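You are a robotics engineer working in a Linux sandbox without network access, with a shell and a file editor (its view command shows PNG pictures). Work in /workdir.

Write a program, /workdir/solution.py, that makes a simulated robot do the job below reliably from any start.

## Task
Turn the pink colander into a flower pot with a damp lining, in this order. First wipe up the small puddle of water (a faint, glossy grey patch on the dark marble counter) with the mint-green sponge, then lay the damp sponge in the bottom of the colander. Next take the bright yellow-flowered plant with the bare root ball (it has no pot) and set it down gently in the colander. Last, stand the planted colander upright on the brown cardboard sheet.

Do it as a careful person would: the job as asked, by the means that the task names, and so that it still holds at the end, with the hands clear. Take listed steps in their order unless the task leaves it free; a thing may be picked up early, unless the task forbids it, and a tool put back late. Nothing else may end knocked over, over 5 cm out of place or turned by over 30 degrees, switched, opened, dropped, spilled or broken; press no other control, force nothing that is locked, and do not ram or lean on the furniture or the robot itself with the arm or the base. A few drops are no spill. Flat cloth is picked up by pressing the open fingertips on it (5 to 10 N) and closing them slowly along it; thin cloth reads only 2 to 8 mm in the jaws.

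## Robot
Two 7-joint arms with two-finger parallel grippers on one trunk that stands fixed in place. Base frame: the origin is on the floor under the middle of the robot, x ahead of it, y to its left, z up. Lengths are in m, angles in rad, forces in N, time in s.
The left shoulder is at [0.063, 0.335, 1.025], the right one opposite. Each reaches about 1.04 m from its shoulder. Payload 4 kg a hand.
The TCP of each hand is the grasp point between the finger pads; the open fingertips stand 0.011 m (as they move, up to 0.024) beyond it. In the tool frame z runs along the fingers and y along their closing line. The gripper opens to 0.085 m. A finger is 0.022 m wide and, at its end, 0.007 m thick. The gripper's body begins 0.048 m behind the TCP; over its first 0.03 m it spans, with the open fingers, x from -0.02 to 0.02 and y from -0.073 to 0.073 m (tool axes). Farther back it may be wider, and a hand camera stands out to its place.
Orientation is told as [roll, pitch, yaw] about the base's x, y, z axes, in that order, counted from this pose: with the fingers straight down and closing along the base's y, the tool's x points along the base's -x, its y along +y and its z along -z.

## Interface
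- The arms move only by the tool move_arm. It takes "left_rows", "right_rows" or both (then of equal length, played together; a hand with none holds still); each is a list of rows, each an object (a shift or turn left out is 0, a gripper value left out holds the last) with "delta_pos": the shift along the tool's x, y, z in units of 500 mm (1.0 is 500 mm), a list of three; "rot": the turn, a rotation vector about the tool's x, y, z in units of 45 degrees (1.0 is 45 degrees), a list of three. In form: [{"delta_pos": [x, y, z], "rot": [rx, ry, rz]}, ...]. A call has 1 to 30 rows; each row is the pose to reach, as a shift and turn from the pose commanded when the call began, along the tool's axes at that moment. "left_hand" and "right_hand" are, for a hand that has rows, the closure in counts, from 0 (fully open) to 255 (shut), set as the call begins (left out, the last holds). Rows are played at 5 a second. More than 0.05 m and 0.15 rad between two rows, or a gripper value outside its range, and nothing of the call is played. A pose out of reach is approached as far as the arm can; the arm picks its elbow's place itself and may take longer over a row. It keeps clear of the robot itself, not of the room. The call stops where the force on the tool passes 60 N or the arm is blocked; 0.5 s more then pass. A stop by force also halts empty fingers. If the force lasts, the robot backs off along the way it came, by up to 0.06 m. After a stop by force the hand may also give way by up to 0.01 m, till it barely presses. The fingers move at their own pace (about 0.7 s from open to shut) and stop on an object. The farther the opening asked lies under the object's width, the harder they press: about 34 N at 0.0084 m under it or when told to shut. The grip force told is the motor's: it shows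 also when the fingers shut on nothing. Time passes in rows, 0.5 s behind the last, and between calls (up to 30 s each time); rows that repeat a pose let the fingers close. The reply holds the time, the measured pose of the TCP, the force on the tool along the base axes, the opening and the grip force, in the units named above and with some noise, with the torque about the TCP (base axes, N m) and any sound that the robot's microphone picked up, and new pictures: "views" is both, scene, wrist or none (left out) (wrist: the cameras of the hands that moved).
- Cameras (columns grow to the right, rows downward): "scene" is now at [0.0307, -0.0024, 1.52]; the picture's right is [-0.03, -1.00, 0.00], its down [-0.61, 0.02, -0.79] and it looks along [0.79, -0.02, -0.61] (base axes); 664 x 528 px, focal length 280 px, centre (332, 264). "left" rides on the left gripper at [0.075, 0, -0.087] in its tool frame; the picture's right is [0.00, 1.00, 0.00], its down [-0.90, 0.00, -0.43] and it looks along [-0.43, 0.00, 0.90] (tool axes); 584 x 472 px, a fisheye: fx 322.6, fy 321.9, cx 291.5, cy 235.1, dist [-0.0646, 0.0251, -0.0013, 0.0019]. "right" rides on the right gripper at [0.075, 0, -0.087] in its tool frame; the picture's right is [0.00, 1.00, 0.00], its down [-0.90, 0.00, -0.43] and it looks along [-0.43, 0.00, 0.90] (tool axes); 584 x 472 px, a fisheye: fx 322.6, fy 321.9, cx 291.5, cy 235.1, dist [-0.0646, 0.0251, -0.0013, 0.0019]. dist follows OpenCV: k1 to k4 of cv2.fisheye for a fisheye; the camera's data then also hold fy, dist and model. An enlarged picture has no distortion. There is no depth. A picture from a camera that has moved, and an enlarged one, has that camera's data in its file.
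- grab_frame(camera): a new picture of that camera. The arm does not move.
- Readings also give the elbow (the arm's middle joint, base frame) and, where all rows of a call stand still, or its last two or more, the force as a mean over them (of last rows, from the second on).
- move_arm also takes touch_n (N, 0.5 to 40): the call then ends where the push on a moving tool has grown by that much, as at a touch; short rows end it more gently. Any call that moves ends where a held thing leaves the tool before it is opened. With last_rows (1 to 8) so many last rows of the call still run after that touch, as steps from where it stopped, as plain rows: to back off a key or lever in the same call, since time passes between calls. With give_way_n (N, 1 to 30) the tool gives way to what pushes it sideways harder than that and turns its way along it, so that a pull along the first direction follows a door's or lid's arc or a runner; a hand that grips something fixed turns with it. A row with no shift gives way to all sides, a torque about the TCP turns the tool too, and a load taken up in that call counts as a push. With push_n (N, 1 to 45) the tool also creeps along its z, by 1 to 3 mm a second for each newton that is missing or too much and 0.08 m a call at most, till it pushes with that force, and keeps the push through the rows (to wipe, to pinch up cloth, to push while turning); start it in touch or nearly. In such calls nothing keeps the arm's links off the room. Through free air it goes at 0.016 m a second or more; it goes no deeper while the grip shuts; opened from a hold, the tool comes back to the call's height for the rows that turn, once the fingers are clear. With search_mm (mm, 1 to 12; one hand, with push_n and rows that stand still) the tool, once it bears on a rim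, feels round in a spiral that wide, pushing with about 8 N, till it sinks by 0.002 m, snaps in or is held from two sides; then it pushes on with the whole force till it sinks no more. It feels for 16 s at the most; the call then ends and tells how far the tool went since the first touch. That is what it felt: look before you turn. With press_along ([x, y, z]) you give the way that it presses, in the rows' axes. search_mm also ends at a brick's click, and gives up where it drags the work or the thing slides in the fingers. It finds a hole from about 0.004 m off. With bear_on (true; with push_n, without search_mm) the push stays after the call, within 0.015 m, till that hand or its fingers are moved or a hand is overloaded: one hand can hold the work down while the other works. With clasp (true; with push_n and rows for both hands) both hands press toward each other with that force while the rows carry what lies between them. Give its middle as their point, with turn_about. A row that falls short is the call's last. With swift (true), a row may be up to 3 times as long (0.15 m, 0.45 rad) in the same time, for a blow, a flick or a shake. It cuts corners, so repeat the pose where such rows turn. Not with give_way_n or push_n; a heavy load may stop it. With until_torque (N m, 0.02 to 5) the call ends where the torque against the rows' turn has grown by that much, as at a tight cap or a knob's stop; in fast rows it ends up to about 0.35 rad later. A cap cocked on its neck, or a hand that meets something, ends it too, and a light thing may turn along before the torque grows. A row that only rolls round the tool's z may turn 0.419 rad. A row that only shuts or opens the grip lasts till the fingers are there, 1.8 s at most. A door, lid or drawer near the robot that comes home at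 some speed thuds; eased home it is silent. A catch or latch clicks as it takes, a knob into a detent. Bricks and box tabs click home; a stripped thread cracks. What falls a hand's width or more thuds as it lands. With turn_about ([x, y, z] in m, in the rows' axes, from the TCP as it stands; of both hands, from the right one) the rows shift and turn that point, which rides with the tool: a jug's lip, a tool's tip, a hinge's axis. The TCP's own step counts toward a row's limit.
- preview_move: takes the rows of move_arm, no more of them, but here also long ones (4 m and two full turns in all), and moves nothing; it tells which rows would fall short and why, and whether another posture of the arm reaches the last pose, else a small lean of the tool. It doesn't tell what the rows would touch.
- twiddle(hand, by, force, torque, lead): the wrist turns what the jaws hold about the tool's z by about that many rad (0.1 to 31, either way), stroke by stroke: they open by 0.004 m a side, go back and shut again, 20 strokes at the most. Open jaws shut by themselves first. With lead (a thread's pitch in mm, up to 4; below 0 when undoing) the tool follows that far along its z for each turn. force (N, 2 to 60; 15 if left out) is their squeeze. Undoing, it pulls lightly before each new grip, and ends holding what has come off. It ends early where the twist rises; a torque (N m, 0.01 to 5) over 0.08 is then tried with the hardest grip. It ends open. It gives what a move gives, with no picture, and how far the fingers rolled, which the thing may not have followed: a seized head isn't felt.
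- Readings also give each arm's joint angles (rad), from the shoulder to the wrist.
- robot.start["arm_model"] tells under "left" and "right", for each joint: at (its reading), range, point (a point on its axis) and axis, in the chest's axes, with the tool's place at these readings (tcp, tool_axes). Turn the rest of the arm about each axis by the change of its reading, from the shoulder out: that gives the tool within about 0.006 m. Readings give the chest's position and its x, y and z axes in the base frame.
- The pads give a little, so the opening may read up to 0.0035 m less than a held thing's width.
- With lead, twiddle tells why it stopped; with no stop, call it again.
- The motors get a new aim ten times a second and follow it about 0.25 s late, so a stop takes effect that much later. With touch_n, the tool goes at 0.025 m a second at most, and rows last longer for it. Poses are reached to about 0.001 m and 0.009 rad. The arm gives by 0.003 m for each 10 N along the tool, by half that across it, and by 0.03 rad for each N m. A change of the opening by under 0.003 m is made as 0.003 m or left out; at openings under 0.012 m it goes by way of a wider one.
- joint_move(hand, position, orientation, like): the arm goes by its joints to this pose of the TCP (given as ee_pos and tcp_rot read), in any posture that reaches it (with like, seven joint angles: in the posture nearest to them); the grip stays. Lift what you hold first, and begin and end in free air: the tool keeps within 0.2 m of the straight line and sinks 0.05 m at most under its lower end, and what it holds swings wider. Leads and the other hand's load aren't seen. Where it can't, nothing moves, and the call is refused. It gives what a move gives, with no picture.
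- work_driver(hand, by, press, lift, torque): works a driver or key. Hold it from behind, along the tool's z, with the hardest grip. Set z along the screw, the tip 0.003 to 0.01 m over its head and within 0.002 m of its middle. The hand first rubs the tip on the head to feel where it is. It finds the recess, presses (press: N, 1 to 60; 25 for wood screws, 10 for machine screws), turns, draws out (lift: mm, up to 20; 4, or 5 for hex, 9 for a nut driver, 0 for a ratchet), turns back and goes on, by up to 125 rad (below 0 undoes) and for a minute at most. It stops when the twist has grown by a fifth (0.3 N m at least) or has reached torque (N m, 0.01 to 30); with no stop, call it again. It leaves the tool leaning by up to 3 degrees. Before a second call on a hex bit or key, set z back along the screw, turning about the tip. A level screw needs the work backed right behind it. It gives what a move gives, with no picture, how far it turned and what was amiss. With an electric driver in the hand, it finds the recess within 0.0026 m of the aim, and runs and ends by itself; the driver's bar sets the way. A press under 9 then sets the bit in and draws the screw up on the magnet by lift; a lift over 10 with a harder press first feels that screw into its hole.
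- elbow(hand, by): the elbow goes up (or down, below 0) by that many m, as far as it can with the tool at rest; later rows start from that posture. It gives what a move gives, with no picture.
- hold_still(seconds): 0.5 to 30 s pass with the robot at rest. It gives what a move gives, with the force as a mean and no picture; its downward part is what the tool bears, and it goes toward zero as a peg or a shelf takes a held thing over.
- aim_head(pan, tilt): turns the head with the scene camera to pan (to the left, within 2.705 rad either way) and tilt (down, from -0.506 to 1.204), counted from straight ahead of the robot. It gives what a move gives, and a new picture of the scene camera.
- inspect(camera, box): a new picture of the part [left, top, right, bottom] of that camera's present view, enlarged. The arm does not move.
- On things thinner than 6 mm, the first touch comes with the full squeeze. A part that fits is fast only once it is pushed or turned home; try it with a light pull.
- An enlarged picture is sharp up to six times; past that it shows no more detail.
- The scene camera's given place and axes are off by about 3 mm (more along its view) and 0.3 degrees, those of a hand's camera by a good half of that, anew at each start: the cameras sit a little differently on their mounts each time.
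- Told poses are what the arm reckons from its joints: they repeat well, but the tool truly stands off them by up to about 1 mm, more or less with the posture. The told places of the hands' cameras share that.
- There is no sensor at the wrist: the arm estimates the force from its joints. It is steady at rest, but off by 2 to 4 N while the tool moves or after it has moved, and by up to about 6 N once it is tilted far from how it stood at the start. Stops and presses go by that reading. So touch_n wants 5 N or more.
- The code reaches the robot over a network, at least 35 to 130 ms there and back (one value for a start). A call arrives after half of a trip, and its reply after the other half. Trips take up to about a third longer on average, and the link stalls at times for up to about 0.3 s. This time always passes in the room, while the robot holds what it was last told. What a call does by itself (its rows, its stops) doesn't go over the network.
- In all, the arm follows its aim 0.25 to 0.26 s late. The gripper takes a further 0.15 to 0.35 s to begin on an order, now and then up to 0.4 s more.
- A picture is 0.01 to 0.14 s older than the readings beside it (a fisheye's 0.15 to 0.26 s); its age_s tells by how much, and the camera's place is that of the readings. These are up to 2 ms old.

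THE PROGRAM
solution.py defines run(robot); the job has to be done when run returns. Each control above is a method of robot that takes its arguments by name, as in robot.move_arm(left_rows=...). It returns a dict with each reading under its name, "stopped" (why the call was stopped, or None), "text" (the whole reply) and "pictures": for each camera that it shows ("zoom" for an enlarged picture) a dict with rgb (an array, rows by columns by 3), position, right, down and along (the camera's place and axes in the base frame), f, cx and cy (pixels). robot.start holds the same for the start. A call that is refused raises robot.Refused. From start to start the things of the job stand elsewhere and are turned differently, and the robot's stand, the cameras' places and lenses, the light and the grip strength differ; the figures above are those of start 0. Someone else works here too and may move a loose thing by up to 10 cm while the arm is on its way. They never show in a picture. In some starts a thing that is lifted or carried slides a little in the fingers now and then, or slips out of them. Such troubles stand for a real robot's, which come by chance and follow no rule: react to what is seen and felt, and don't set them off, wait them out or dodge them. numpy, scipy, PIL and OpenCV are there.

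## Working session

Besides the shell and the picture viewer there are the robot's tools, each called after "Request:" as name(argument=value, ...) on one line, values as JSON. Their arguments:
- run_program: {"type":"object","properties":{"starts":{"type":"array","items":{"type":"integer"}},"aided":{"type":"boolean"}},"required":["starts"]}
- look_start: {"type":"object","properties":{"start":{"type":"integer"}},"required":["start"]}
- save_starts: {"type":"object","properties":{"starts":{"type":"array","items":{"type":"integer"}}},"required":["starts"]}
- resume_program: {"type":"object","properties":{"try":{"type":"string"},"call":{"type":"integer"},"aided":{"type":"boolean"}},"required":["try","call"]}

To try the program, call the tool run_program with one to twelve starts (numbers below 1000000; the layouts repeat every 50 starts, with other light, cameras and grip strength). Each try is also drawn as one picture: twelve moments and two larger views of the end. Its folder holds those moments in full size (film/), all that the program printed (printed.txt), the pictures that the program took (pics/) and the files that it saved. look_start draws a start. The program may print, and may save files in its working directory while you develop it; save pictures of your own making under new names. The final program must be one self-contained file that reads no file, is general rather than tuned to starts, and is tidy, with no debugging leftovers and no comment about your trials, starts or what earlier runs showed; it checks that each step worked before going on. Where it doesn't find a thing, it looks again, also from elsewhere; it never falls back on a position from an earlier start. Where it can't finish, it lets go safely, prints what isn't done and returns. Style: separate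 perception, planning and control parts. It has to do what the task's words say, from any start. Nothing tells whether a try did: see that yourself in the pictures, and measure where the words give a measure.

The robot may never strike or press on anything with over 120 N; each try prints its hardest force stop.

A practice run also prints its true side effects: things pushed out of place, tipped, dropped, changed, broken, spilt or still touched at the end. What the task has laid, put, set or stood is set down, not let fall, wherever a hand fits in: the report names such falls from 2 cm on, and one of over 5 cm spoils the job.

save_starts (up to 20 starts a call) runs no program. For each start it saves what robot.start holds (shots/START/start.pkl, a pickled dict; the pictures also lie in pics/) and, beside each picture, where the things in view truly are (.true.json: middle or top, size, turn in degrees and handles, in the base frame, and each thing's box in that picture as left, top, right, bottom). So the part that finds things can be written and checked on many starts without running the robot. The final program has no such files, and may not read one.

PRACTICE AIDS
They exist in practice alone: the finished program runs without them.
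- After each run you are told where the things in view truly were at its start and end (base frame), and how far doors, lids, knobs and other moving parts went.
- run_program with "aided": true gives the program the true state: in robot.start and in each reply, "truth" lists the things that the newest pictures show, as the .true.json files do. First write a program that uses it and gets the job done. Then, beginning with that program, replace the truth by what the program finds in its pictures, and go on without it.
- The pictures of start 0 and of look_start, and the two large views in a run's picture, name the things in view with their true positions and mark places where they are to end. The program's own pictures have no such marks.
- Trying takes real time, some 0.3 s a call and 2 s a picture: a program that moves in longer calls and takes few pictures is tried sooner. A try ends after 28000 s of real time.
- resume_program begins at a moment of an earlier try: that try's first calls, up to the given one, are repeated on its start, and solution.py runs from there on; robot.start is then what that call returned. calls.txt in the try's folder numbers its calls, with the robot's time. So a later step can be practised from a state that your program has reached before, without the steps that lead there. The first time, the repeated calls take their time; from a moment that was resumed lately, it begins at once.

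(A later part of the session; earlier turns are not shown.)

```bash
cd /workdir; cat work/src/e_job.py work/dev.py work/aid.py work/data.py work/m.py work/see.py
```

```text
# ------------------------------------------------------------------ the job

HEAD_TILT = 0.72
LINING_FLOOR = COUNTER + LINING_HEIGHT - SPONGE_HEIGHT


class Job:
    """The four steps. Each looks before it acts, checks what it did, and raises Setback otherwise."""

    def __init__(self, robot):
        self.rig = Rig(robot)
        self.holder = None              # the hand that holds something
        self.colander = None            # Spot
        self.plant = None               # middle of the root ball's underside
        self.lining_yaw = None
        self.head_error = np.zeros(3)   # of the scene camera at the colander, as a hand's camera shows it

    # ---- looking

    def posts(self):
        return ((colander_posts(self.colander) if self.colander else [])
                + (plant_posts(self.plant) if self.plant is not None else []))

    def views(self):
        """Ever more views of the counter: from the head, then from the free hands."""
        for pan in (0.0, 0.45, -0.45):
            yield self.rig.turn_head(pan, HEAD_TILT)
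        self.rig.turn_head(0.0, HEAD_TILT)
        for side in SHOULDER:
            if side != self.holder:
                for direction in (0.0, -0.7 * OUTWARD[side]):
                    self.rig.travel(side, from_arm_terms(side, [0.5, direction, 1.27, 0, -0.75, 0]), self.posts())
                    yield self.rig.look(side)
                self.rig.park(self.posts(), [side])

    def search(self, name, finder):
        for view in self.views():
            found = finder(view)
            if found is not None:
                return found
        raise Setback(f'the {name} was not found')

    def survey(self):
        """Clear the view and note what stands in the arms' way."""
        self.rig.park(self.posts(), [side for side in SHOULDER if side != self.holder])
        self.locate_colander()
        bloom = find_bloom(self.rig.overview)
        if bloom is not None and self.plant is None:
            self.plant = at_height(bloom, COUNTER)

    def locate_colander(self, floor=COUNTER):
        rough = self.search('colander', lambda view: find_rim(view, None, floor))
        view = self.rig.zoom(rough + 0.1 * UP, 0.18)
        place = find_rim(view, rough, floor)
        place = rough if place is None else place
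        self.colander = Spot(place - self.head_error, find_handles(view, place))

    def colander_moved(self):
        """Look whether the colander still stands where it was seen; if not, note its new place."""
        view = self.rig.zoom(self.colander.place + 0.1 * UP, 0.26)
        place = find_rim(view, self.colander.place)
        if place is None or gap(place - self.head_error, self.colander.place) < 0.006:
            return False
        self.colander = Spot(place - self.head_error, find_handles(view, place))
        return True

    def watch_counter(self, side, point):
        """Two views of a place on the counter, from the head and from that hand."""
        heading = bearing(point - SHOULDER[side]) - 0.35 * OUTWARD[side]
        lookout = Pose(point - 0.2 * level(heading) + 0.17 * UP, hand_axes(heading, np.radians(45)))
        self.rig.travel(side, lookout, self.posts())
        return [self.rig.zoom(point, 0.17), self.rig.look(side)]

    # ---- the sponge

    def take_sponge(self, floor=COUNTER):
        rig = self.rig
        sponge = self.search('sponge', lambda view: find_sponge(view, None, floor))
        posts = self.posts() if floor == COUNTER else []
        side = None
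        for height in (0.17, 0.17, 0.17, 0.07, 0.07, 0.07):
            plan = plan_sponge_grasp(sponge, posts)
            if plan is None:
                raise Setback('no hand can get at the sponge')
            if side not in (None, plan[0]):
                rig.park(self.posts(), [side])
            if side is not None and height > 0.1 and gap(rig.pose(side).point, sponge.place) < 0.03:
                continue
            side, grasp = plan
            rig.travel(side, grasp.backed(height), posts)
            seen = find_sponge(rig.look(side), sponge.place, floor)
            if seen is None:
                raise Setback('the sponge is no longer where it was seen')
            sponge, shift = seen, gap(seen.place, sponge.place)
            if height < 0.1 and shift < 0.012:
                break
        else:
            raise Setback('the sponge keeps moving')
        grasp = Pose(sponge.place + SPONGE_GRIP * UP,
                     turn('z', wrap(sponge.yaw - bearing(grasp.axes[:, 0]), np.pi)) @ grasp.axes)
        if rig.opening(side) < 0.08:
            rig.grip(side, JAW_SPAN)
        rig.move(side, grasp.backed(0.04), grasp, step=0.012)
        self.holder = side
        rig.grip(side, SPONGE_WIDTH - 0.012)
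        rig.move(side, grasp.shifted(0.035 * UP), step=0.012)
        self.check_sponge()

    def check_sponge(self):
        side = self.holder
        if self.rig.squeeze(side) < 1.0 or not sponge_in_jaws(self.rig.look(side), self.rig.pose(side)):
            self.rig.grip(side, JAW_SPAN)
            self.holder = None
            raise Setback('the sponge is not in the hand')

    def wipe(self):
        rig = self.rig
        if self.puddle is None:
            rough = self.search('puddle', lambda view: find_puddle([view]))
            side = self.holder or min(SHOULDER, key=lambda arm: gap(SHOULDER[arm], rough))
            self.puddle = find_puddle(self.watch_counter(side, rough), rough)
            if self.puddle is None:
                raise Setback('what looked like the puddle does not look wet from nearby')
        if self.holder is None:
            self.take_sponge()
        side = self.holder
        self.colander_moved()
        ends = plan_stroke(side, self.puddle, self.posts())
        if ends is None:
            raise Setback('there is no room to wipe')
        across = 0.012 * ends[0].axes[:, 0]
        rig.travel(side, ends[0].shifted(across + 0.03 * UP), self.posts(), step=0.025)
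        self.check_sponge()
        if not rig.lower(side, ends[0].shifted(across - 0.008 * UP), touch=5):
            raise Setback('the sponge did not meet the counter')
        z = rig.pose(side).point[2]
        strokes = [end.shifted(sign * across).raised_to(z) for end, sign in zip(ends[::-1] + ends, (1, -1, -1, 1))]
        for goals in ([strokes[0]], [strokes[3].shifted(-2 * across), strokes[2]]):
            z = rig.pose(side).point[2]
            stopped = rig.play({side: rig.line(side, [goal.raised_to(z) for goal in goals], 0.012)}, push_n=5)
            if stopped:
                raise Setback(stopped)
        rig.move(side, rig.pose(side).shifted(0.04 * UP), step=0.012)
        self.check_sponge()
        rest = find_puddle(self.watch_counter(side, self.puddle), self.puddle, size=0.014)
        if rest is not None:
            self.puddle = rest
            raise Setback('some water is left')

    def line(self):
        rig = self.rig
        if self.holder is None:
            self.take_sponge()
        side = self.holder
        self.locate_colander()
        heading = plan_release_heading('right', self.colander)
        axes = min((hand_axes(heading + half) for half in (0, np.pi)),
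                   key=lambda axes: abs(to_arm_terms(side, Pose(self.colander.place, axes))[5]))
        for attempt in range(3):
            rig.travel(side, Pose(self.colander.place + 0.19 * UP, axes), self.posts(), step=0.03)
            self.check_sponge()
            place = find_rim(rig.look(side), self.colander.place)
            if place is None:
                raise Setback('the colander is no longer where it was seen')
            shift, self.colander.place = self.colander.place - place, place
            if np.linalg.norm(shift) < 0.02:
                break
        if attempt == 0:
            self.head_error = self.head_error + shift
        down = Pose(at_height(place, LINING_FLOOR + SPONGE_GRIP), axes)
        rig.move(side, down.shifted(0.08 * UP), down.shifted(0.012 * UP), step=0.015)
        rig.lower(side, down.shifted(-0.012 * UP), touch=5)
        rig.grip(side, SPONGE_WIDTH + 0.012)
        self.holder = None
        rig.move(side, down.shifted(0.04 * UP), down.shifted(0.14 * UP), step=0.02)
        lining = find_sponge(rig.look(side), place, LINING_FLOOR)
        if lining is None or gap(lining.place, place) > 0.015:
            raise Setback('the sponge does not lie in the bottom of the colander')
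        self.lining_yaw = lining.yaw
        rig.grip(side, JAW_SPAN)

    # ---- the plant

    def take_plant(self):
        rig = self.rig
        bloom = self.search('plant', find_bloom)
        self.plant = find_ball([rig.zoom(bloom - 0.08 * UP, 0.17)], at_height(bloom, COUNTER))
        plan = plan_plant_grasp(self.plant, colander_posts(self.colander))
        if plan is None:
            raise Setback('no hand can get at the root ball')
        side, grasp = plan
        rig.park(self.posts(), [other for other in SHOULDER if other != side])
        rig.travel(side, grasp.backed(0.13).shifted(0.17 * UP), self.posts())
        for back in (0.13, 0.06):
            self.plant = find_ball([rig.look(side)], self.plant)
            grasp = Pose(self.plant + BALL_GRIP * UP, grasp.axes)
            rig.move(side, grasp.backed(back), step=0.025)
        self.plant = find_ball([rig.look(side)], self.plant)
        grasp = Pose(self.plant + BALL_GRIP * UP, grasp.axes)
        rig.move(side, grasp.backed(0.045), grasp.shifted(-0.004 * UP), grasp, step=0.008)
        self.holder = side
        rig.grip(side, 0.074)
        rig.look(side)
        rig.move(side, grasp.shifted(0.02 * UP), step=0.006)
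        self.plant = None
        self.check_plant()

    def check_plant(self):
        if self.rig.squeeze(self.holder) < 5:
            raise Setback('the plant is not in the hand')

    def pot(self):
        rig = self.rig
        self.take_plant()
        side = self.holder
        held = rig.pose(side)
        rig.move(side, held.backed(0.03).raised_to(COUNTER + 0.205), step=0.018)
        self.check_plant()
        heading = plan_release_heading(side, self.colander, self.lining_yaw)
        rig.travel(side, release_pose(self.colander, heading).raised_to(COUNTER + 0.205), [], step=0.028, spin=0.07)
        self.check_plant()
        rig.look(side)
        self.colander_moved()
        release = release_pose(self.colander, heading)
        rig.move(side, release.raised_to(COUNTER + 0.2), release.shifted(0.014 * UP), step=0.012)
        self.check_plant()
        rig.lower(side, release, touch=5)
        rig.grip(side, JAW_SPAN)
        self.holder = None
        here = rig.pose(side)
        rig.move(side, here.backed(0.025).shifted(0.002 * UP), here.backed(0.12).shifted(0.015 * UP), step=0.007)
        rig.look(side)
        self.plant = self.colander.place + LINING_HEIGHT * UP
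        rig.park(self.posts())

    # ---- the colander

    def stand(self):
        rig = self.rig
        self.locate_colander()
        sheet = self.search('cardboard sheet', find_sheet)
        if self.colander.yaw is None:
            raise Setback("the colander's handles were not found")
        side, heading, roll = plan_colander_grasp(self.colander, sheet.place)
        rig.travel(side, wall_pose(self.colander.place, heading, roll).backed(0.12), self.posts())
        rig.grip(side, 0.045)
        find_rim(rig.look(side), self.colander.place)
        grasp = wall_pose(self.colander.place, heading, roll)
        rig.move(side, grasp.backed(0.07), grasp, step=0.012)
        rig.look(side)
        self.holder = side
        rig.grip(side, 0.0)
        rig.move(side, grasp.shifted(0.018 * UP), step=0.004)
        rig.look(side)
        down, short = plan_set_down(side, sheet.place, roll)
        rig.move(side, down.shifted(0.016 * UP), step=0.014, spin=0.04)
        rig.look(side)
        rig.lower(side, down.shifted(-0.002 * UP), touch=9)
        rig.grip(side, 0.04)
        self.holder = None
        rig.move(side, rig.pose(side).backed(0.08), step=0.012)
        self.colander = Spot(sheet.place, None)
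        self.plant = self.colander.place + LINING_HEIGHT * UP
        rig.park(self.posts())
        self.locate_colander(COUNTER + SHEET_HEIGHT)


def run(robot):
    job = Job(robot)
    job.puddle = None
    job.survey()
    for step in (job.wipe, job.line, job.pot, job.stand):
        for attempt in range(2 if step == job.wipe else 1):
            try:
                step()
                break
            except Setback as setback:
                print(f'{step.__name__}: {setback}')
        else:
            if step != job.wipe:
                job.rig.look()
                return


# dev only
import json as _json, sys as _sys
class _Spy:
    def __init__(s, robot):
        s.__dict__.update(_r=robot, log=[], truth={t['name']: t for t in robot.start.get('truth', [])}, tag='', n=0, trace=open('trace.txt', 'w'))
    def __getattr__(s, k):
        f = getattr(s._r, k)
        if not callable(f) or k == 'Refused':
            return f
        def call(**kw):
            fr = _sys._getframe(1); names = []
            while fr:
                if isinstance(fr.f_locals.get('self'), Job): names.append(fr.f_code.co_name)
                fr = fr.f_back
            s.tag = '.'.join(names[::-1])
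            r = f(**kw); s.n += 1
            for t in r.get('truth', []):
                s.truth[t['name']] = t
            o = [s.n, r.get('t'), s.tag, k]
            for h in ('left', 'right'):
                if h + '_rows' in kw or kw.get('hand') == h:
                    o += [h[0], r.get(h + '_ee_pos'), 'F', r.get(h + '_wrist_force'), 'w', r.get(h + '_grip_width'), 'g', r.get(h + '_gripper_force'), 'q', np.round(r.get(h + '_joint angles', 0), 1).tolist()]
            if k == 'move_arm':
                o += ['|'] + [f"{n[:2]}{t['centre']} {t.get('yaw', '')} t{t.get('tilt', '')}" for n, t in s.truth.items() if n in {'wipe': ['mint sponge'], 'line': ['mint sponge', 'colander']}.get(s.tag.split('.')[0], ['colander', 'yellow kalanchoe'])]
            if r.get('stopped'): o += ['STOP', r['stopped'][:90]]
            if 'sound' in str(list(r)): o += [v for kk, v in r.items() if 'sound' in kk]
            print(*o, file=s.trace, flush=True)
            for cam, p in (r.get('pictures') or {}).items():
                s.log.append(dict(cam=cam, of=kw.get('camera', cam), tag=s.tag, n=s.n, t=r.get('t'), pos=[float(x) for x in p['position']], f=float(p['f']), truth=dict(s.truth),
                                  state={k: v for k, v in r.items() if k.endswith(('ee_pos', 'tcp_rot', 'grip_width'))}))
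            if r.get('pictures'):
                _json.dump(s.log, open('piclog.json', 'w'))
            return r
        return call
_run = run
def run(robot):
    global SPY
    SPY = _Spy(robot)
    _run(SPY)
    T = SPY.truth
    if T: print('END', *[f"{n[:3]}{T[n]['centre']} t{T[n].get('tilt')}" for n in ('mint sponge', 'colander', 'yellow kalanchoe')])
def find_ball(views, near):
    t = SPY.truth['yellow kalanchoe']
    return at_height(np.array(t['centre']) + turn('z', np.radians(t['yaw'])) @ [.002, -.0096, 0], COUNTER)
import glob,json,os,sys,numpy as np,cv2
sys.path.insert(0,'/workdir/work')
from geo import load
def pics(d,tag=None,cam=None):
    f=[x for x in glob.glob(d+'/**/piclog.json',recursive=True)]
    if not f: return []
    L=json.load(open(f[0]));out=[];F=sorted(glob.glob(d+'/pics/*.json'));F=[x for x in F if '.true' not in x]
    J=[json.load(open(x)) for x in F];used=set()
    for e in L[::-1]:
        for i in range(len(F)-1,-1,-1):
            if i not in used and F[i].endswith('_'+e['cam']+'.json') and abs(J[i]['f']-e['f'])<.2 and np.allclose(J[i]['position'],e['pos'],atol=2e-4):
                used.add(i);e['file']=F[i][:-5]+'.png';break
    for e in L:
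        if 'file' in e and (tag is None or e['tag']==tag or (tag.endswith('*') and e['tag'].startswith(tag[:-1]))) and (cam is None or e['cam']==cam):
            p=load(e['file']);p.update(truth=e['truth'],tag=e['tag'],state=e['state'],file=e['file'],run=os.path.basename(d),cam=e['cam']);out.append(p)
    return out
def allpics(pat,tag=None,cam=None):
    out=[]
    for q in pat.split(','):
        for d in sorted(glob.glob(f'/workdir/runs/{q}*')): out+=pics(d,tag,cam)
    return out
def sheet(ims,n,w,names=None,path='/workdir/work/a.png'):
    L=[]
    h=int(w*ims[0].shape[0]/ims[0].shape[1])
    for i,im in enumerate(ims):
        im=np.ascontiguousarray(im)
        if im.ndim==2: im=np.dstack([im]*3)
        im=cv2.resize(im[...,::-1].astype(np.uint8),(w,h),interpolation=cv2.INTER_AREA)
        if names: cv2.putText(im,str(names[i]),(4,14),0,.45,(0,0,255),1)
        L.append(im)
    while len(L)%n:L.append(L[0]*0)
    cv2.imwrite(path,np.vstack([np.hstack(L[i:i+n]) for i in range(0,len(L),n)]))
import cv2,numpy as np,glob,sys,os
# m.py rundir|last cols width names...
d=sys.argv[1]
if d=='last': d=sorted(glob.glob('/workdir/runs/*'))[-1]
elif not os.path.isdir(d): d=sorted(glob.glob(f'/workdir/runs/{d}*'))[-1]
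n=int(sys.argv[2]);w=int(sys.argv[3]);L=[]
for a in sys.argv[4:]:
    for f in sorted(glob.glob(f'{d}/pics/{a}*.png') or glob.glob(f'{d}/{a}*.png') or glob.glob(f'{d}/{a}*.jpg')):
        im=cv2.resize(cv2.imread(f),(w,int(w*.8)),interpolation=cv2.INTER_AREA);cv2.putText(im,os.path.basename(f)[:-4],(4,16),0,.55,(0,0,255),2);L.append(im)
while len(L)%n:L.append(L[0]*0)
cv2.imwrite('/workdir/work/a.png',np.vstack([np.hstack(L[i:i+n]) for i in range(0,len(L),n)]))
exec(''.join(open('/workdir/work/src/'+f).read() for f in('a_head.py','b_see.py','c_plan.py')))
```

```bash
cd /workdir; for s in 1 5; do echo == $s; grep -E ' (pot|stand)' runs/020_start$s/trace.txt | cut -c1-330 | grep move_arm; done; ls runs/020_start1/pics | grep png | tr '\n' ' '
```

```text
== 1
42 65.2 pot.take_plant move_arm r [0.4131, 0.3069, 1.1702] F [1.1, -2.3, 0.8] w 0.0847 g 0.0 q [1.8, 0.5, 0.9, 1.6, 0.7, -0.0, -1.1] | co[0.555, -0.087, 0.976] -172.0 t0 ye[0.505, 0.403, 1.023] -51.0 t0
44 70.0 pot.take_plant move_arm r [0.4143, 0.3068, 0.9993] F [0.5, -2.3, 2.4] w 0.0847 g 0.0 q [1.6, 0.7, 0.6, 1.8, -0.3, -0.5, -0.2] | co[0.555, -0.087, 0.976] -172.0 t0 ye[0.505, 0.403, 1.023] -51.0 t0
46 71.3 pot.take_plant move_arm r [0.4597, 0.3558, 0.976] F [-0.4, -2.9, 0.2] w 0.0847 g 0.1 q [1.5, 0.9, 0.6, 1.6, -0.3, -0.4, -0.2] | co[0.555, -0.087, 0.976] -172.0 t0 ye[0.505, 0.403, 1.023] -51.0 t0
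48 74.9 pot.take_plant move_arm r [0.4988, 0.3946, 0.9563] F [-0.1, -3.3, 0.6] w 0.0847 g 0.1 q [1.4, 1.0, 0.6, 1.4, -0.3, -0.3, -0.2] | co[0.555, -0.087, 0.976] -172.0 t0 ye[0.512, 0.406, 1.023] -52.0 t0
49 76.9 pot.take_plant move_arm r [0.4989, 0.3951, 0.9564] F [-0.5, -4.5, 2.9] w 0.0821 g 36.6 q [1.4, 1.0, 0.6, 1.4, -0.3, -0.3, -0.2] | co[0.555, -0.087, 0.976] -172.0 t0 ye[0.512, 0.406, 1.023] -52.0 t0
51 79.5 pot.take_plant move_arm r [0.4993, 0.3955, 0.9738] F [1.2, -2.7, -3.5] w 0.0821 g 36.3 q [1.4, 1.0, 0.6, 1.4, -0.3, -0.3, -0.2] | co[0.555, -0.087, 0.976] -172.0 t0 ye[0.512, 0.407, 1.04] -52.0 t0
52 82.1 pot move_arm r [0.4785, 0.3746, 1.1143] F [1.5, -2.0, -2.3] w 0.0821 g 36.2 q [1.5, 0.7, 0.7, 1.4, -0.3, -0.0, -0.2] | co[0.555, -0.087, 0.976] -172.0 t0 ye[0.491, 0.386, 1.181] -52.0 t0
53 86.9 pot move_arm r [0.5617, -0.0793, 1.1159] F [-0.1, 0.0, -2.1] w 0.0821 g 35.5 q [-0.8, 0.5, -1.4, 1.8, 0.0, 0.4, 0.7] | co[0.555, -0.087, 0.976] -172.0 t0 ye[0.582, -0.053, 1.176] -42.0 t15
56 89.9 pot move_arm r [0.5493, -0.0741, 1.0353] F [2.0, -1.6, 0.9] w 0.0821 g 36.0 q [-0.7, 0.6, -1.3, 2.0, 0.0, 0.1, 0.7] | co[0.555, -0.087, 0.976] -172.0 t0 ye[0.57, -0.048, 1.095] -42.0 t15
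57 91.7 pot move_arm r [0.549, -0.0756, 1.0217] F [1.4, -2.1, 1.4] w 0.0821 g 36.1 q [-0.7, 0.6, -1.2, 2.0, 0.1, 0.1, 0.7] | co[0.555, -0.087, 0.976] -172.0 t0 ye[0.57, -0.049, 1.082] -42.0 t15
58 93.5 pot move_arm r [0.5489, -0.0756, 1.0219] F [1.6, -2.0, 2.8] w 0.0851 g 0.0 q [-0.7, 0.6, -1.2, 2.0, 0.1, 0.1, 0.7] | co[0.555, -0.087, 0.976] -172.0 t0 ye[0.565, -0.054, 1.077] -40.0 t12
59 98.6 pot move_arm r [0.4931, -0.156, 1.1056] F [-0.3, -0.7, -2.4] w 0.0855 g 0.7 q [-1.3, 0.6, -1.7, 2.0, 0.0, 0.4, 0.7] | co[0.555, -0.087, 0.976] -172.0 t0 ye[0.526, -0.116, 1.134] -41.0 t46
61 103.5 pot move_arm r [0.192, -0.7346, 1.2576] F [0.2, -0.6, -0.7] w 0.0855 g 0.1 q [-2.4, 0.1, -1.3, 1.2, 0.2, 1.5, -0.1] | co[0.555, -0.087, 0.976] -172.0 t0 ye[0.209, -0.789, 1.236] -161.0 t97
65 111.8 stand move_arm l [0.447, 0.0171, 1.1184] F [-0.6, 1.6, 0.6] w 0.0851 g 0.0 q [0.7, 0.2, 0.0, 1.5, -0.0, 1.1, -1.5] | co[0.555, -0.087, 0.976] -172.0 t0 ye[0.21, -0.789, 1.236] -161.0 t97
66 113.8 stand move_arm l [0.447, 0.017, 1.1184] F [-0.7, 1.0, 1.3] w 0.0452 g 0.1 q [0.7, 0.2, 0.0, 1.5, -0.1, 1.1, -1.4] | co[0.555, -0.087, 0.976] -172.0 t0 ye[0.21, -0.789, 1.236] -161.0 t97
68 117.5 stand move_arm l [0.4805, -0.0156, 1.0085] F [-2.7, 1.2, 1.0] w 0.0452 g 0.0 q [0.7, 0.3, 0.1, 1.7, -0.1, 0.7, -1.4] | co[0.555, -0.087, 0.976] -172.0 t0 ye[0.21, -0.789, 1.236] -161.0 t97
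70 119.7 stand move_arm l [0.4801, -0.0153, 1.0083] F [-3.0, 2.0, 0.7] w 0.0049 g 35.1 q [0.7, 0.3, 0.1, 1.7, -0.1, 0.8, -1.4] | co[0.555, -0.086, 0.977] -172.0 t1 ye[0.21, -0.789, 1.236] -161.0 t97
71 121.7 stand move_arm l [0.4804, -0.0146, 1.0259] F [-2.1, 0.6, -6.0] w 0.0049 g 35.2 q [0.7, 0.3, 0.1, 1.6, -0.1, 0.8, -1.4] | co[0.555, -0.087, 0.997] -172.0 t2 ye[0.21, -0.789, 1.236] -161.0 t97
73 128.8 stand move_arm l [0.8131, 0.1171, 1.0293] F [-1.2, 0.6, -5.9] w 0.0049 g 35.2 q [0.3, 1.0, 0.2, 0.4, -0.2, 1.3, -1.5] | co[0.912, 0.087, 1.0] -145.0 t2 ye[0.211, -0.789, 1.236] -161.0 t97
75 131.0 stand move_arm l [0.8132, 0.1176, 1.0114] F [-0.5, 0.8, -0.8] w 0.0049 g 34.3 q [0.3, 1.0, 0.2, 0.5, -0.2, 1.3, -1.5] | co[0.912, 0.088, 0.982] -144.0 t2 ye[0.21, -0.789, 1.236] -161.0 t97
76 133.8 stand move_arm l [0.8129, 0.1184, 1.0089] F [-0.5, -0.1, -0.6] w 0.0399 g 0.1 q [0.3, 1.0, 0.2, 0.5, -0.2, 1.3, -1.5] | co[0.913, 0.088, 0.98] -145.0 t0 ye[0.21, -0.789, 1.236] -161.0 t97
77 136.2 stand move_arm l [0.7828, 0.1267, 1.0822] F [-0.9, 1.0, -1.9] w 0.0399 g 0.1 q [0.3, 0.9, 0.2, 0.5, -0.2, 1.4, -1.5] | co[0.913, 0.088, 0.98] -145.0 t0 ye[0.21, -0.789, 1.236] -161.0 t97
78 142.8 stand move_arm l [0.2031, 0.7354, 1.2599] F [0.9, 0.8, 0.4] w 0.0399 g 0.1 q [-0.7, 0.0, 0.5, 1.2, -0.0, 1.5, -0.0] | co[0.913, 0.088, 0.98] -145.0 t0 ye[0.21, -0.789, 1.236] -161.0 t97
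79 143.5 stand move_arm l [0.1937, 0.7352, 1.261] F [1.6, 0.1, 0.1] w 0.0399 g 0.0 q [-0.7, 0.0, 0.5, 1.2, -0.0, 1.5, 0.0] | co[0.913, 0.088, 0.98] -145.0 t0 ye[0.21, -0.789, 1.236] -161.0 t97
== 5
42 64.2 pot.take_plant move_arm r [0.5133, 0.2554, 1.1714] F [1.7, 1.9, -2.1] w 0.0852 g 0.1 q [1.2, 0.4, 0.4, 1.6, -0.4, -0.1, 0.2] | co[0.557, -0.184, 0.976] -3.0 t0 ye[0.595, 0.334, 1.023] 147.0 t0
44 66.6 pot.take_plant move_arm r [0.515, 0.2548, 0.9994] F [1.5, 2.1, -1.3] w 0.0852 g 0.0 q [1.0, 0.7, 0.1, 1.8, -0.3, -0.6, 0.1] | co[0.557, -0.184, 0.976] -3.0 t0 ye[0.595, 0.334, 1.023] 147.0 t0
46 68.0 pot.take_plant move_arm r [0.5597, 0.302, 0.975] F [2.5, 2.1, -0.7] w 0.0852 g 0.0 q [1.0, 0.8, 0.1, 1.6, -0.2, -0.5, 0.1] | co[0.557, -0.184, 0.976] -3.0 t0 ye[0.595, 0.334, 1.023] 147.0 t0
48 70.8 pot.take_plant move_arm r [0.5982, 0.343, 0.9546] F [1.1, 1.8, -2.1] w 0.0852 g 0.0 q [1.0, 0.9, 0.1, 1.4, -0.3, -0.4, 0.1] | co[0.557, -0.184, 0.976] -3.0 t0 ye[0.598, 0.337, 1.024] 147.0 t2
49 73.1 pot.take_plant move_arm r [0.5983, 0.3434, 0.9558] F [1.9, 2.6, -1.8] w 0.0807 g 32.8 q [1.0, 0.9, 0.1, 1.4, -0.3, -0.4, 0.1] | co[0.557, -0.184, 0.976] -3.0 t0 ye[0.597, 0.34, 1.024] 148.0 t2
51 74.9 pot.take_plant move_arm r [0.5984, 0.3437, 0.9737] F [1.2, 1.7, -5.2] w 0.0807 g 33.2 q [1.0, 0.9, 0.1, 1.4, -0.3, -0.3, 0.2] | co[0.557, -0.184, 0.976] -3.0 t0 ye[0.598, 0.34, 1.042] 148.0 t3
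52 77.7 pot move_arm r [0.5791, 0.323, 1.1161] F [1.4, 3.0, -6.4] w 0.0807 g 32.7 q [1.1, 0.7, 0.3, 1.3, -0.4, -0.1, 0.2] | co[0.557, -0.184, 0.976] -3.0 t0 ye[0.578, 0.319, 1.185] 148.0 t3
53 82.9 pot move_arm r [0.5616, -0.178, 1.1136] F [1.7, 1.5, -3.1] w 0.0807 g 32.5 q [-1.1, 0.6, -1.5, 1.8, -0.1, 0.5, 1.0] | co[0.557, -0.184, 0.976] -3.0 t0 ye[0.572, -0.168, 1.181] 157.0 t17
56 85.8 pot move_arm r [0.5404, -0.1716, 1.036] F [0.6, 1.8, -2.1] w 0.0807 g 33.2 q [-1.1, 0.7, -1.4, 2.0, -0.1, 0.3, 1.0] | co[0.557, -0.184, 0.976] -3.0 t0 ye[0.551, -0.161, 1.103] 156.0 t18
57 87.8 pot move_arm r [0.54, -0.1717, 1.0254] F [3.8, 3.5, -2.2] w 0.0807 g 32.5 q [-1.0, 0.7, -1.4, 2.1, -0.1, 0.2, 1.0] | co[0.557, -0.185, 0.976] -4.0 t0 ye[0.551, -0.16, 1.092] 156.0 t18 STOP stopped in row 6 (right hand): the force on the tool changed by as much as was asked; the 
58 89.4 pot move_arm r [0.5402, -0.1714, 1.0259] F [0.9, 0.8, 1.8] w 0.0852 g 0.5 q [-1.0, 0.7, -1.4, 2.1, -0.1, 0.2, 1.0] | co[0.557, -0.185, 0.976] -3.0 t0 ye[0.548, -0.162, 1.083] 153.0 t18
59 94.6 pot move_arm r [0.4835, -0.2527, 1.1093] F [2.4, 2.7, -1.2] w 0.0852 g 0.1 q [-1.5, 0.7, -1.7, 2.0, -0.1, 0.6, 1.0] | co[0.554, -0.186, 0.976] -3.0 t0 ye[0.47, -0.163, 1.058] 147.0 t35
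61 99.2 pot move_arm r [0.1942, -0.735, 1.2606] F [1.2, 0.9, 0.3] w 0.0852 g 0.0 q [-2.4, 0.1, -1.3, 1.2, 0.2, 1.5, -0.1] | co[0.554, -0.186, 0.976] -3.0 t0 ye[0.47, -0.163, 1.058] 147.0 t35
65 105.4 stand move_arm r [0.4642, -0.3059, 1.12] F [0.5, 0.1, 1.4] w 0.0852 g 0.1 q [-1.3, 0.3, -1.4, 1.6, -0.0, 1.2, -0.7] | co[0.554, -0.186, 0.976] -3.0 t0 ye[0.47, -0.163, 1.058] 147.0 t35
66 107.4 stand move_arm r [0.4641, -0.3066, 1.1199] F [0.4, -0.6, 1.7] w 0.0453 g 0.0 q [-1.3, 0.3, -1.4, 1.6, -0.0, 1.2, -0.7] | co[0.554, -0.186, 0.976] -3.0 t0 ye[0.47, -0.163, 1.058] 147.0 t35
68 111.0 stand move_arm r [0.4902, -0.2681, 1.0083] F [1.1, 1.4, 1.4] w 0.0453 g 0.0 q [-1.0, 0.4, -1.2, 1.8, 0.1, 0.8, -0.8] | co[0.554, -0.186, 0.976] -3.0 t0 ye[0.47, -0.163, 1.058] 147.0 t35
70 113.8 stand move_arm r [0.4903, -0.2686, 1.0082] F [-0.4, 1.2, -0.9] w 0.0048 g 31.8 q [-0.9, 0.4, -1.1, 1.8, 0.1, 0.9, -0.8] | co[0.553, -0.187, 0.977] -2.0 t1 ye[0.467, -0.166, 1.057] 144.0 t36
71 116.7 stand move_arm r [0.4904, -0.2688, 1.026] F [0.3, -0.3, -6.4] w 0.0048 g 31.7 q [-1.0, 0.4, -1.2, 1.8, 0.1, 0.9, -0.8] | co[0.554, -0.186, 0.999] -2.0 t3 ye[0.465, -0.167, 1.077] 143.0 t37
73 123.8 stand move_arm r [0.7833, -0.0707, 1.0262] F [-0.1, 0.6, -7.7] w 0.0048 g 32.0 q [0.2, 1.0, -0.5, 0.5, 0.5, 1.3, -1.7] | co[0.881, -0.035, 0.996] -35.0 t1 ye[0.819, 0.028, 1.076] 111.0 t36
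75 125.8 stand move_arm r [0.7828, -0.0685, 1.0111] F [1.1, 1.1, -4.2] w 0.0048 g 31.8 q [0.2, 1.0, -0.5, 0.6, 0.5, 1.2, -1.7] | co[0.88, -0.034, 0.982] -35.0 t2 ye[0.818, 0.031, 1.061] 110.0 t36
76 128.4 stand move_arm r [0.7818, -0.0686, 1.0087] F [-0.4, 1.0, 0.3] w 0.0399 g 0.0 q [0.2, 1.0, -0.5, 0.6, 0.5, 1.2, -1.7] | co[0.881, -0.034, 0.98] -36.0 t0 ye[0.823, 0.031, 1.059] 110.0 t36
77 130.7 stand move_arm r [0.7525, -0.0784, 1.0824] F [0.9, -0.8, -0.9] w 0.0399 g 0.0 q [0.2, 0.9, -0.5, 0.6, 0.5, 1.4, -1.7] | co[0.881, -0.034, 0.98] -36.0 t0 ye[0.823, 0.031, 1.059] 110.0 t36
78 137.3 stand move_arm r [0.221, -0.7368, 1.2529] F [1.8, 1.1, 1.7] w 0.0399 g 0.0 q [-1.6, 0.1, -0.4, 1.2, 0.0, 1.5, -0.1] | co[0.881, -0.034, 0.98] -36.0 t0 ye[0.823, 0.031, 1.059] 110.0 t36
79 138.3 stand move_arm r [0.1936, -0.735, 1.2603] F [0.7, 1.2, 1.2] w 0.0399 g 0.1 q [-1.6, 0.0, -0.4, 1.2, 0.0, 1.5, -0.0] | co[0.881, -0.034, 0.98] -36.0 t0 ye[0.823, 0.031, 1.059] 110.0 t36
000_left.png 000_right.png 000_scene.png 004_scene.png 005_zoom.png 006_scene.png 008_zoom.png 009_right.png 010_scene.png 012_right.png 014_right.png 019_right.png 020_zoom.png 023_right.png 030_right.png 032_zoom.png 033_right.png 034_scene.png 035_zoom.png 037_right.png 038_right.png 045_right.png 047_scene.png 048_zoom.png 050_right.png 053_right.png 055_right.png 059_right.png 064_right.png 065_zoom.png 072_right.png 074_scene.png 075_zoom.png 076_scene.png 080_left.png 082_left.png 086_left.png 089_left.png 097_scene.png 098_zoom.png 
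```

View /workdir/runs/020_start1/film.png

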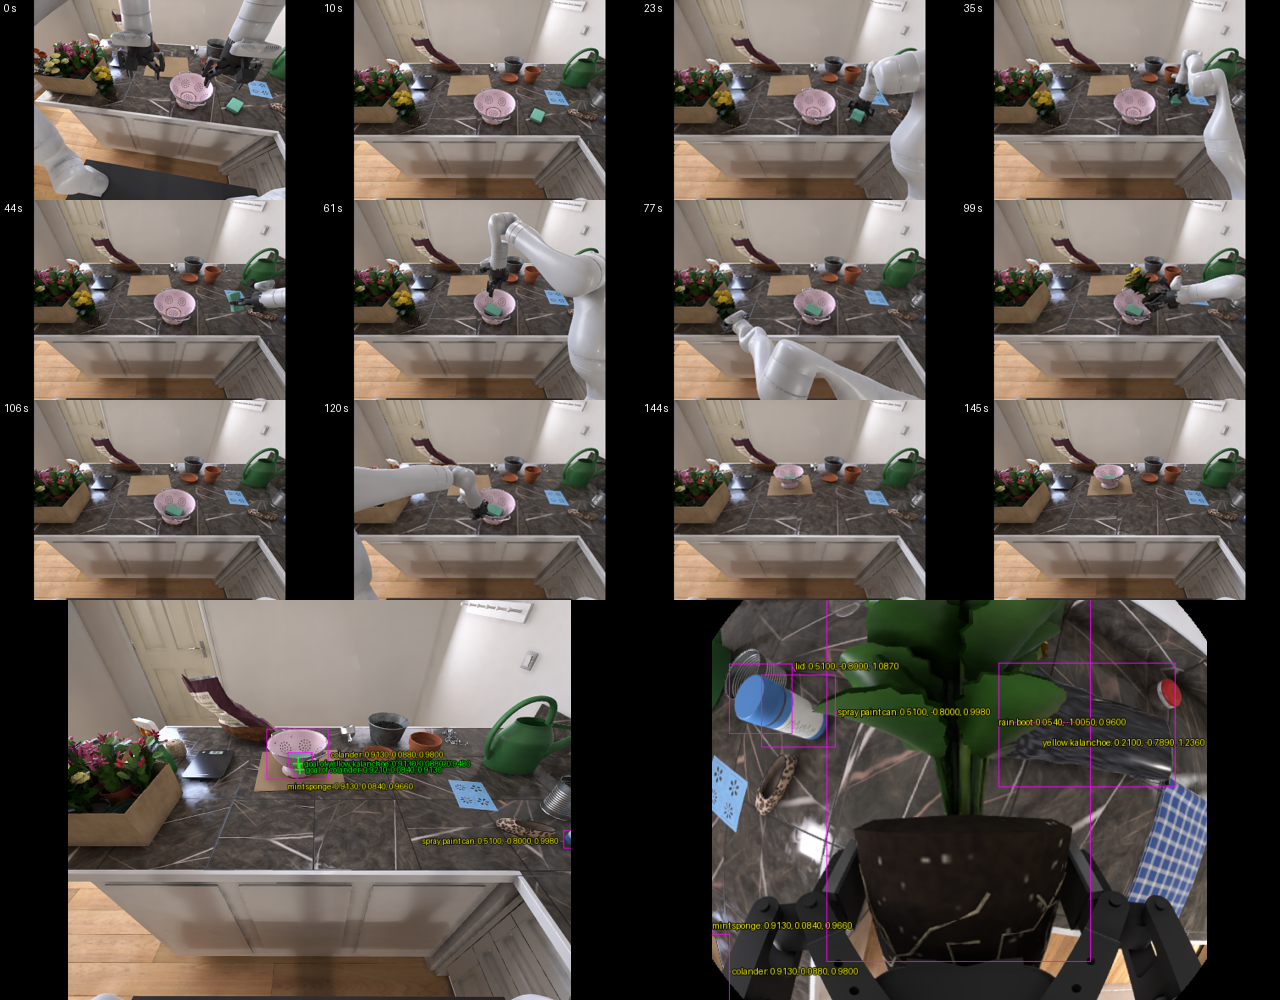

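```bash
cd /workdir; ls runs | tr '\n' ' '; echo; ls runs/020_start1; grep -il stem work/*.py runs/*/printed.txt; for f in work/e3.py work/e4.py work/e5.py; do echo "=== $f"; cat $f; done
```

```text
003_start10 004_start10 005_start10 006_start10 007_start10 008_start10 009_start10 010_start10 011_start10 011_start8 012_start20 012_start22 012_start24 012_start8 013_start20 014_start24 014_start8 015_start10 016_start10 017_start10 018_start10 019_start0 019_start1 019_start11 019_start12 019_start2 019_start3 019_start4 019_start5 019_start6 019_start7 019_start8 019_start9 020_start1 020_start5 
calls.txt
film
film.png
piclog.json
pics
printed.txt
solution.py
trace.txt
=== work/e3.py
def run(robot):
    c=Ctl(robot);c.log=lambda h:None
    N=('colander','yellow kalanchoe')
    def rep(tag):
        print(tag,end=' ');brief(c,'right',*N);print('     T',c.last['right_torque'],c.last.get('right_mean force'),'q',c.last['right_joint angles'])
    p,R=c.pose('right');c.go(right=(p+[0,-.05,.08],R))
    C=np.array([.478,.005,0]);az=np.radians(200);u=np.array([np.cos(az),np.sin(az),0])
    G=zyx(az-np.pi,np.radians(22),np.pi/2);a=G[:,2]
    P=C+.109*u+[0,0,1.008]
    c.go(right=(P-.12*a,G),grip={'right':130},views='both');rep('pre')
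    c.go(right=(P,G),step=.01,hold=2,views='both');rep('in')
    c.go(right=(None,None),grip={'right':255},hold=5);rep('shut')
    for dz in (.005,.01,.02,.03,.045):
        c.go(right=(P+[0,0,dz],G),step=.004,hold=3);rep('up')
    c.go(right=(None,None),hold=5,views='both');rep('hold')
    robot.inspect(camera='scene',box=box(c.last['pictures']['scene'],[.478,.005,1.03],.2))
=== work/e4.py
def run(robot):
    c=Ctl(robot);c.log=lambda h:None
    N=('yellow kalanchoe','colander','mint sponge')
    def rep(tag):
        print(tag,end=' ');brief(c,'right',*N);print('      ',c.last.get('right_mean force'),c.last['right_torque'])
    G=zyx(np.radians(45),np.radians(57),np.pi);a=G[:,2]
    tgt=np.array([.478,.005,1.04])+.006*np.array([a[0],a[1],0])/np.hypot(a[0],a[1])
    for z in (1.036,1.032,1.029,1.026,1.023,1.02):
        tgt[2]=z;c.go(right=(tgt,G),step=.004,hold=3);rep('z')
    c.go(right=(None,None),grip={'right':0},hold=3,views='both');rep('open')
    for d in (.01,.02,.03,.05):
        c.go(right=(tgt-d*a,G),step=.005);rep('out')
    c.go(right=(tgt-.12*a,G),step=.01,hold=3,views='both');rep('out')
    robot.inspect(camera='scene',box=box(c.last['pictures']['scene'],[.478,.005,1.03],.2))
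=== work/e5.py
SH={'left':np.array([.063,.335,1.025]),'right':np.array([.063,-.335,1.025])}
NEU=zyx(0,0,np.pi)
def polar(h,p,R):
    d=p-SH[h];az=np.arctan2(d[1],d[0]);Q=Rot.from_euler('z',-az).as_matrix()@R
    z=Q[:,2];ax=np.cross([0,0,-1],z);sw=ax/max(np.linalg.norm(ax),1e-9)*np.arccos(np.clip(-z[2],-1,1))
    T=Rot.from_rotvec(-sw).as_matrix()@Q@NEU.T
    return np.array([np.hypot(d[0],d[1]),az,p[2],sw[0],sw[1],np.arctan2(T[1,0],T[0,0])])
def unpolar(h,v):
    Z=Rot.from_euler('z',v[1])
    return np.r_[SH[h][:2]+Z.apply([v[0],0,0])[:2],v[2]],(Z*Rot.from_rotvec([v[3],v[4],0])*Rot.from_euler('z',v[5])).as_matrix()@NEU
def swing(c,grip={},views=None,**T):
    A={h:(polar(h,*c.pose(h)),polar(h,np.array(T[h][0],float),T[h][1])) for h in T}
    n=1
    while True:
        P={h:[unpolar(h,a+(b-a)*i/n) for i in range(n+1)] for h,(a,b) in A.items()}
        if all(np.linalg.norm(u[0]-v[0])<.04 and Rot.from_matrix(u[1].T@v[1]).magnitude()<.14 for L in P.values() for u,v in zip(L,L[1:])):break
        n+=1
    return c.play({h:L[1:] for h,L in P.items()},grip,views=views)
def run(robot):
    robot=_Spy(robot);c=Ctl(robot)
    pk=lambda h,s:unpolar(h,[.37,s*np.radians(65),1.24,0,0,0])
    swing(c,left=pk('left',1),right=pk('right',-1))
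    print(c.last['left_joint angles'],c.last['right_joint angles'])
    robot.tag='survey';r=robot.aim_head(pan=0,tilt=.72);S=r['pictures']['scene']
    sp=np.array(robot.truth['mint sponge']['centre']);pu=sp+[.145,.02,-.012]
    robot.tag='z2';robot.inspect(camera='scene',box=[332,130,664,394])
    robot.tag='z4';robot.inspect(camera='scene',box=box(S,pu,.22))
    robot.tag='col';robot.inspect(camera='scene',box=box(S,robot.truth['colander']['centre'],.2))
    robot.tag='wr';swing(c,right=(sp+[-.02,0,.2],zyx(np.radians(-35),0,np.pi)),views='wrist')
    robot.tag='wr2';swing(c,right=(sp+[-.03,0,.22],zyx(np.radians(0),np.radians(45),np.pi)),views='wrist')
```

```bash
cd /workdir; python work/m.py 020_start1 4 440 050 053 055 059 064 072; cp work/a.png work/b.png;  ls runs/020_start5/pics | grep right.png | tail -12
```

```text
038_right.png
045_right.png
050_right.png
053_right.png
055_right.png
059_right.png
064_right.png
072_right.png
080_right.png
082_right.png
086_right.png
089_right.png
```

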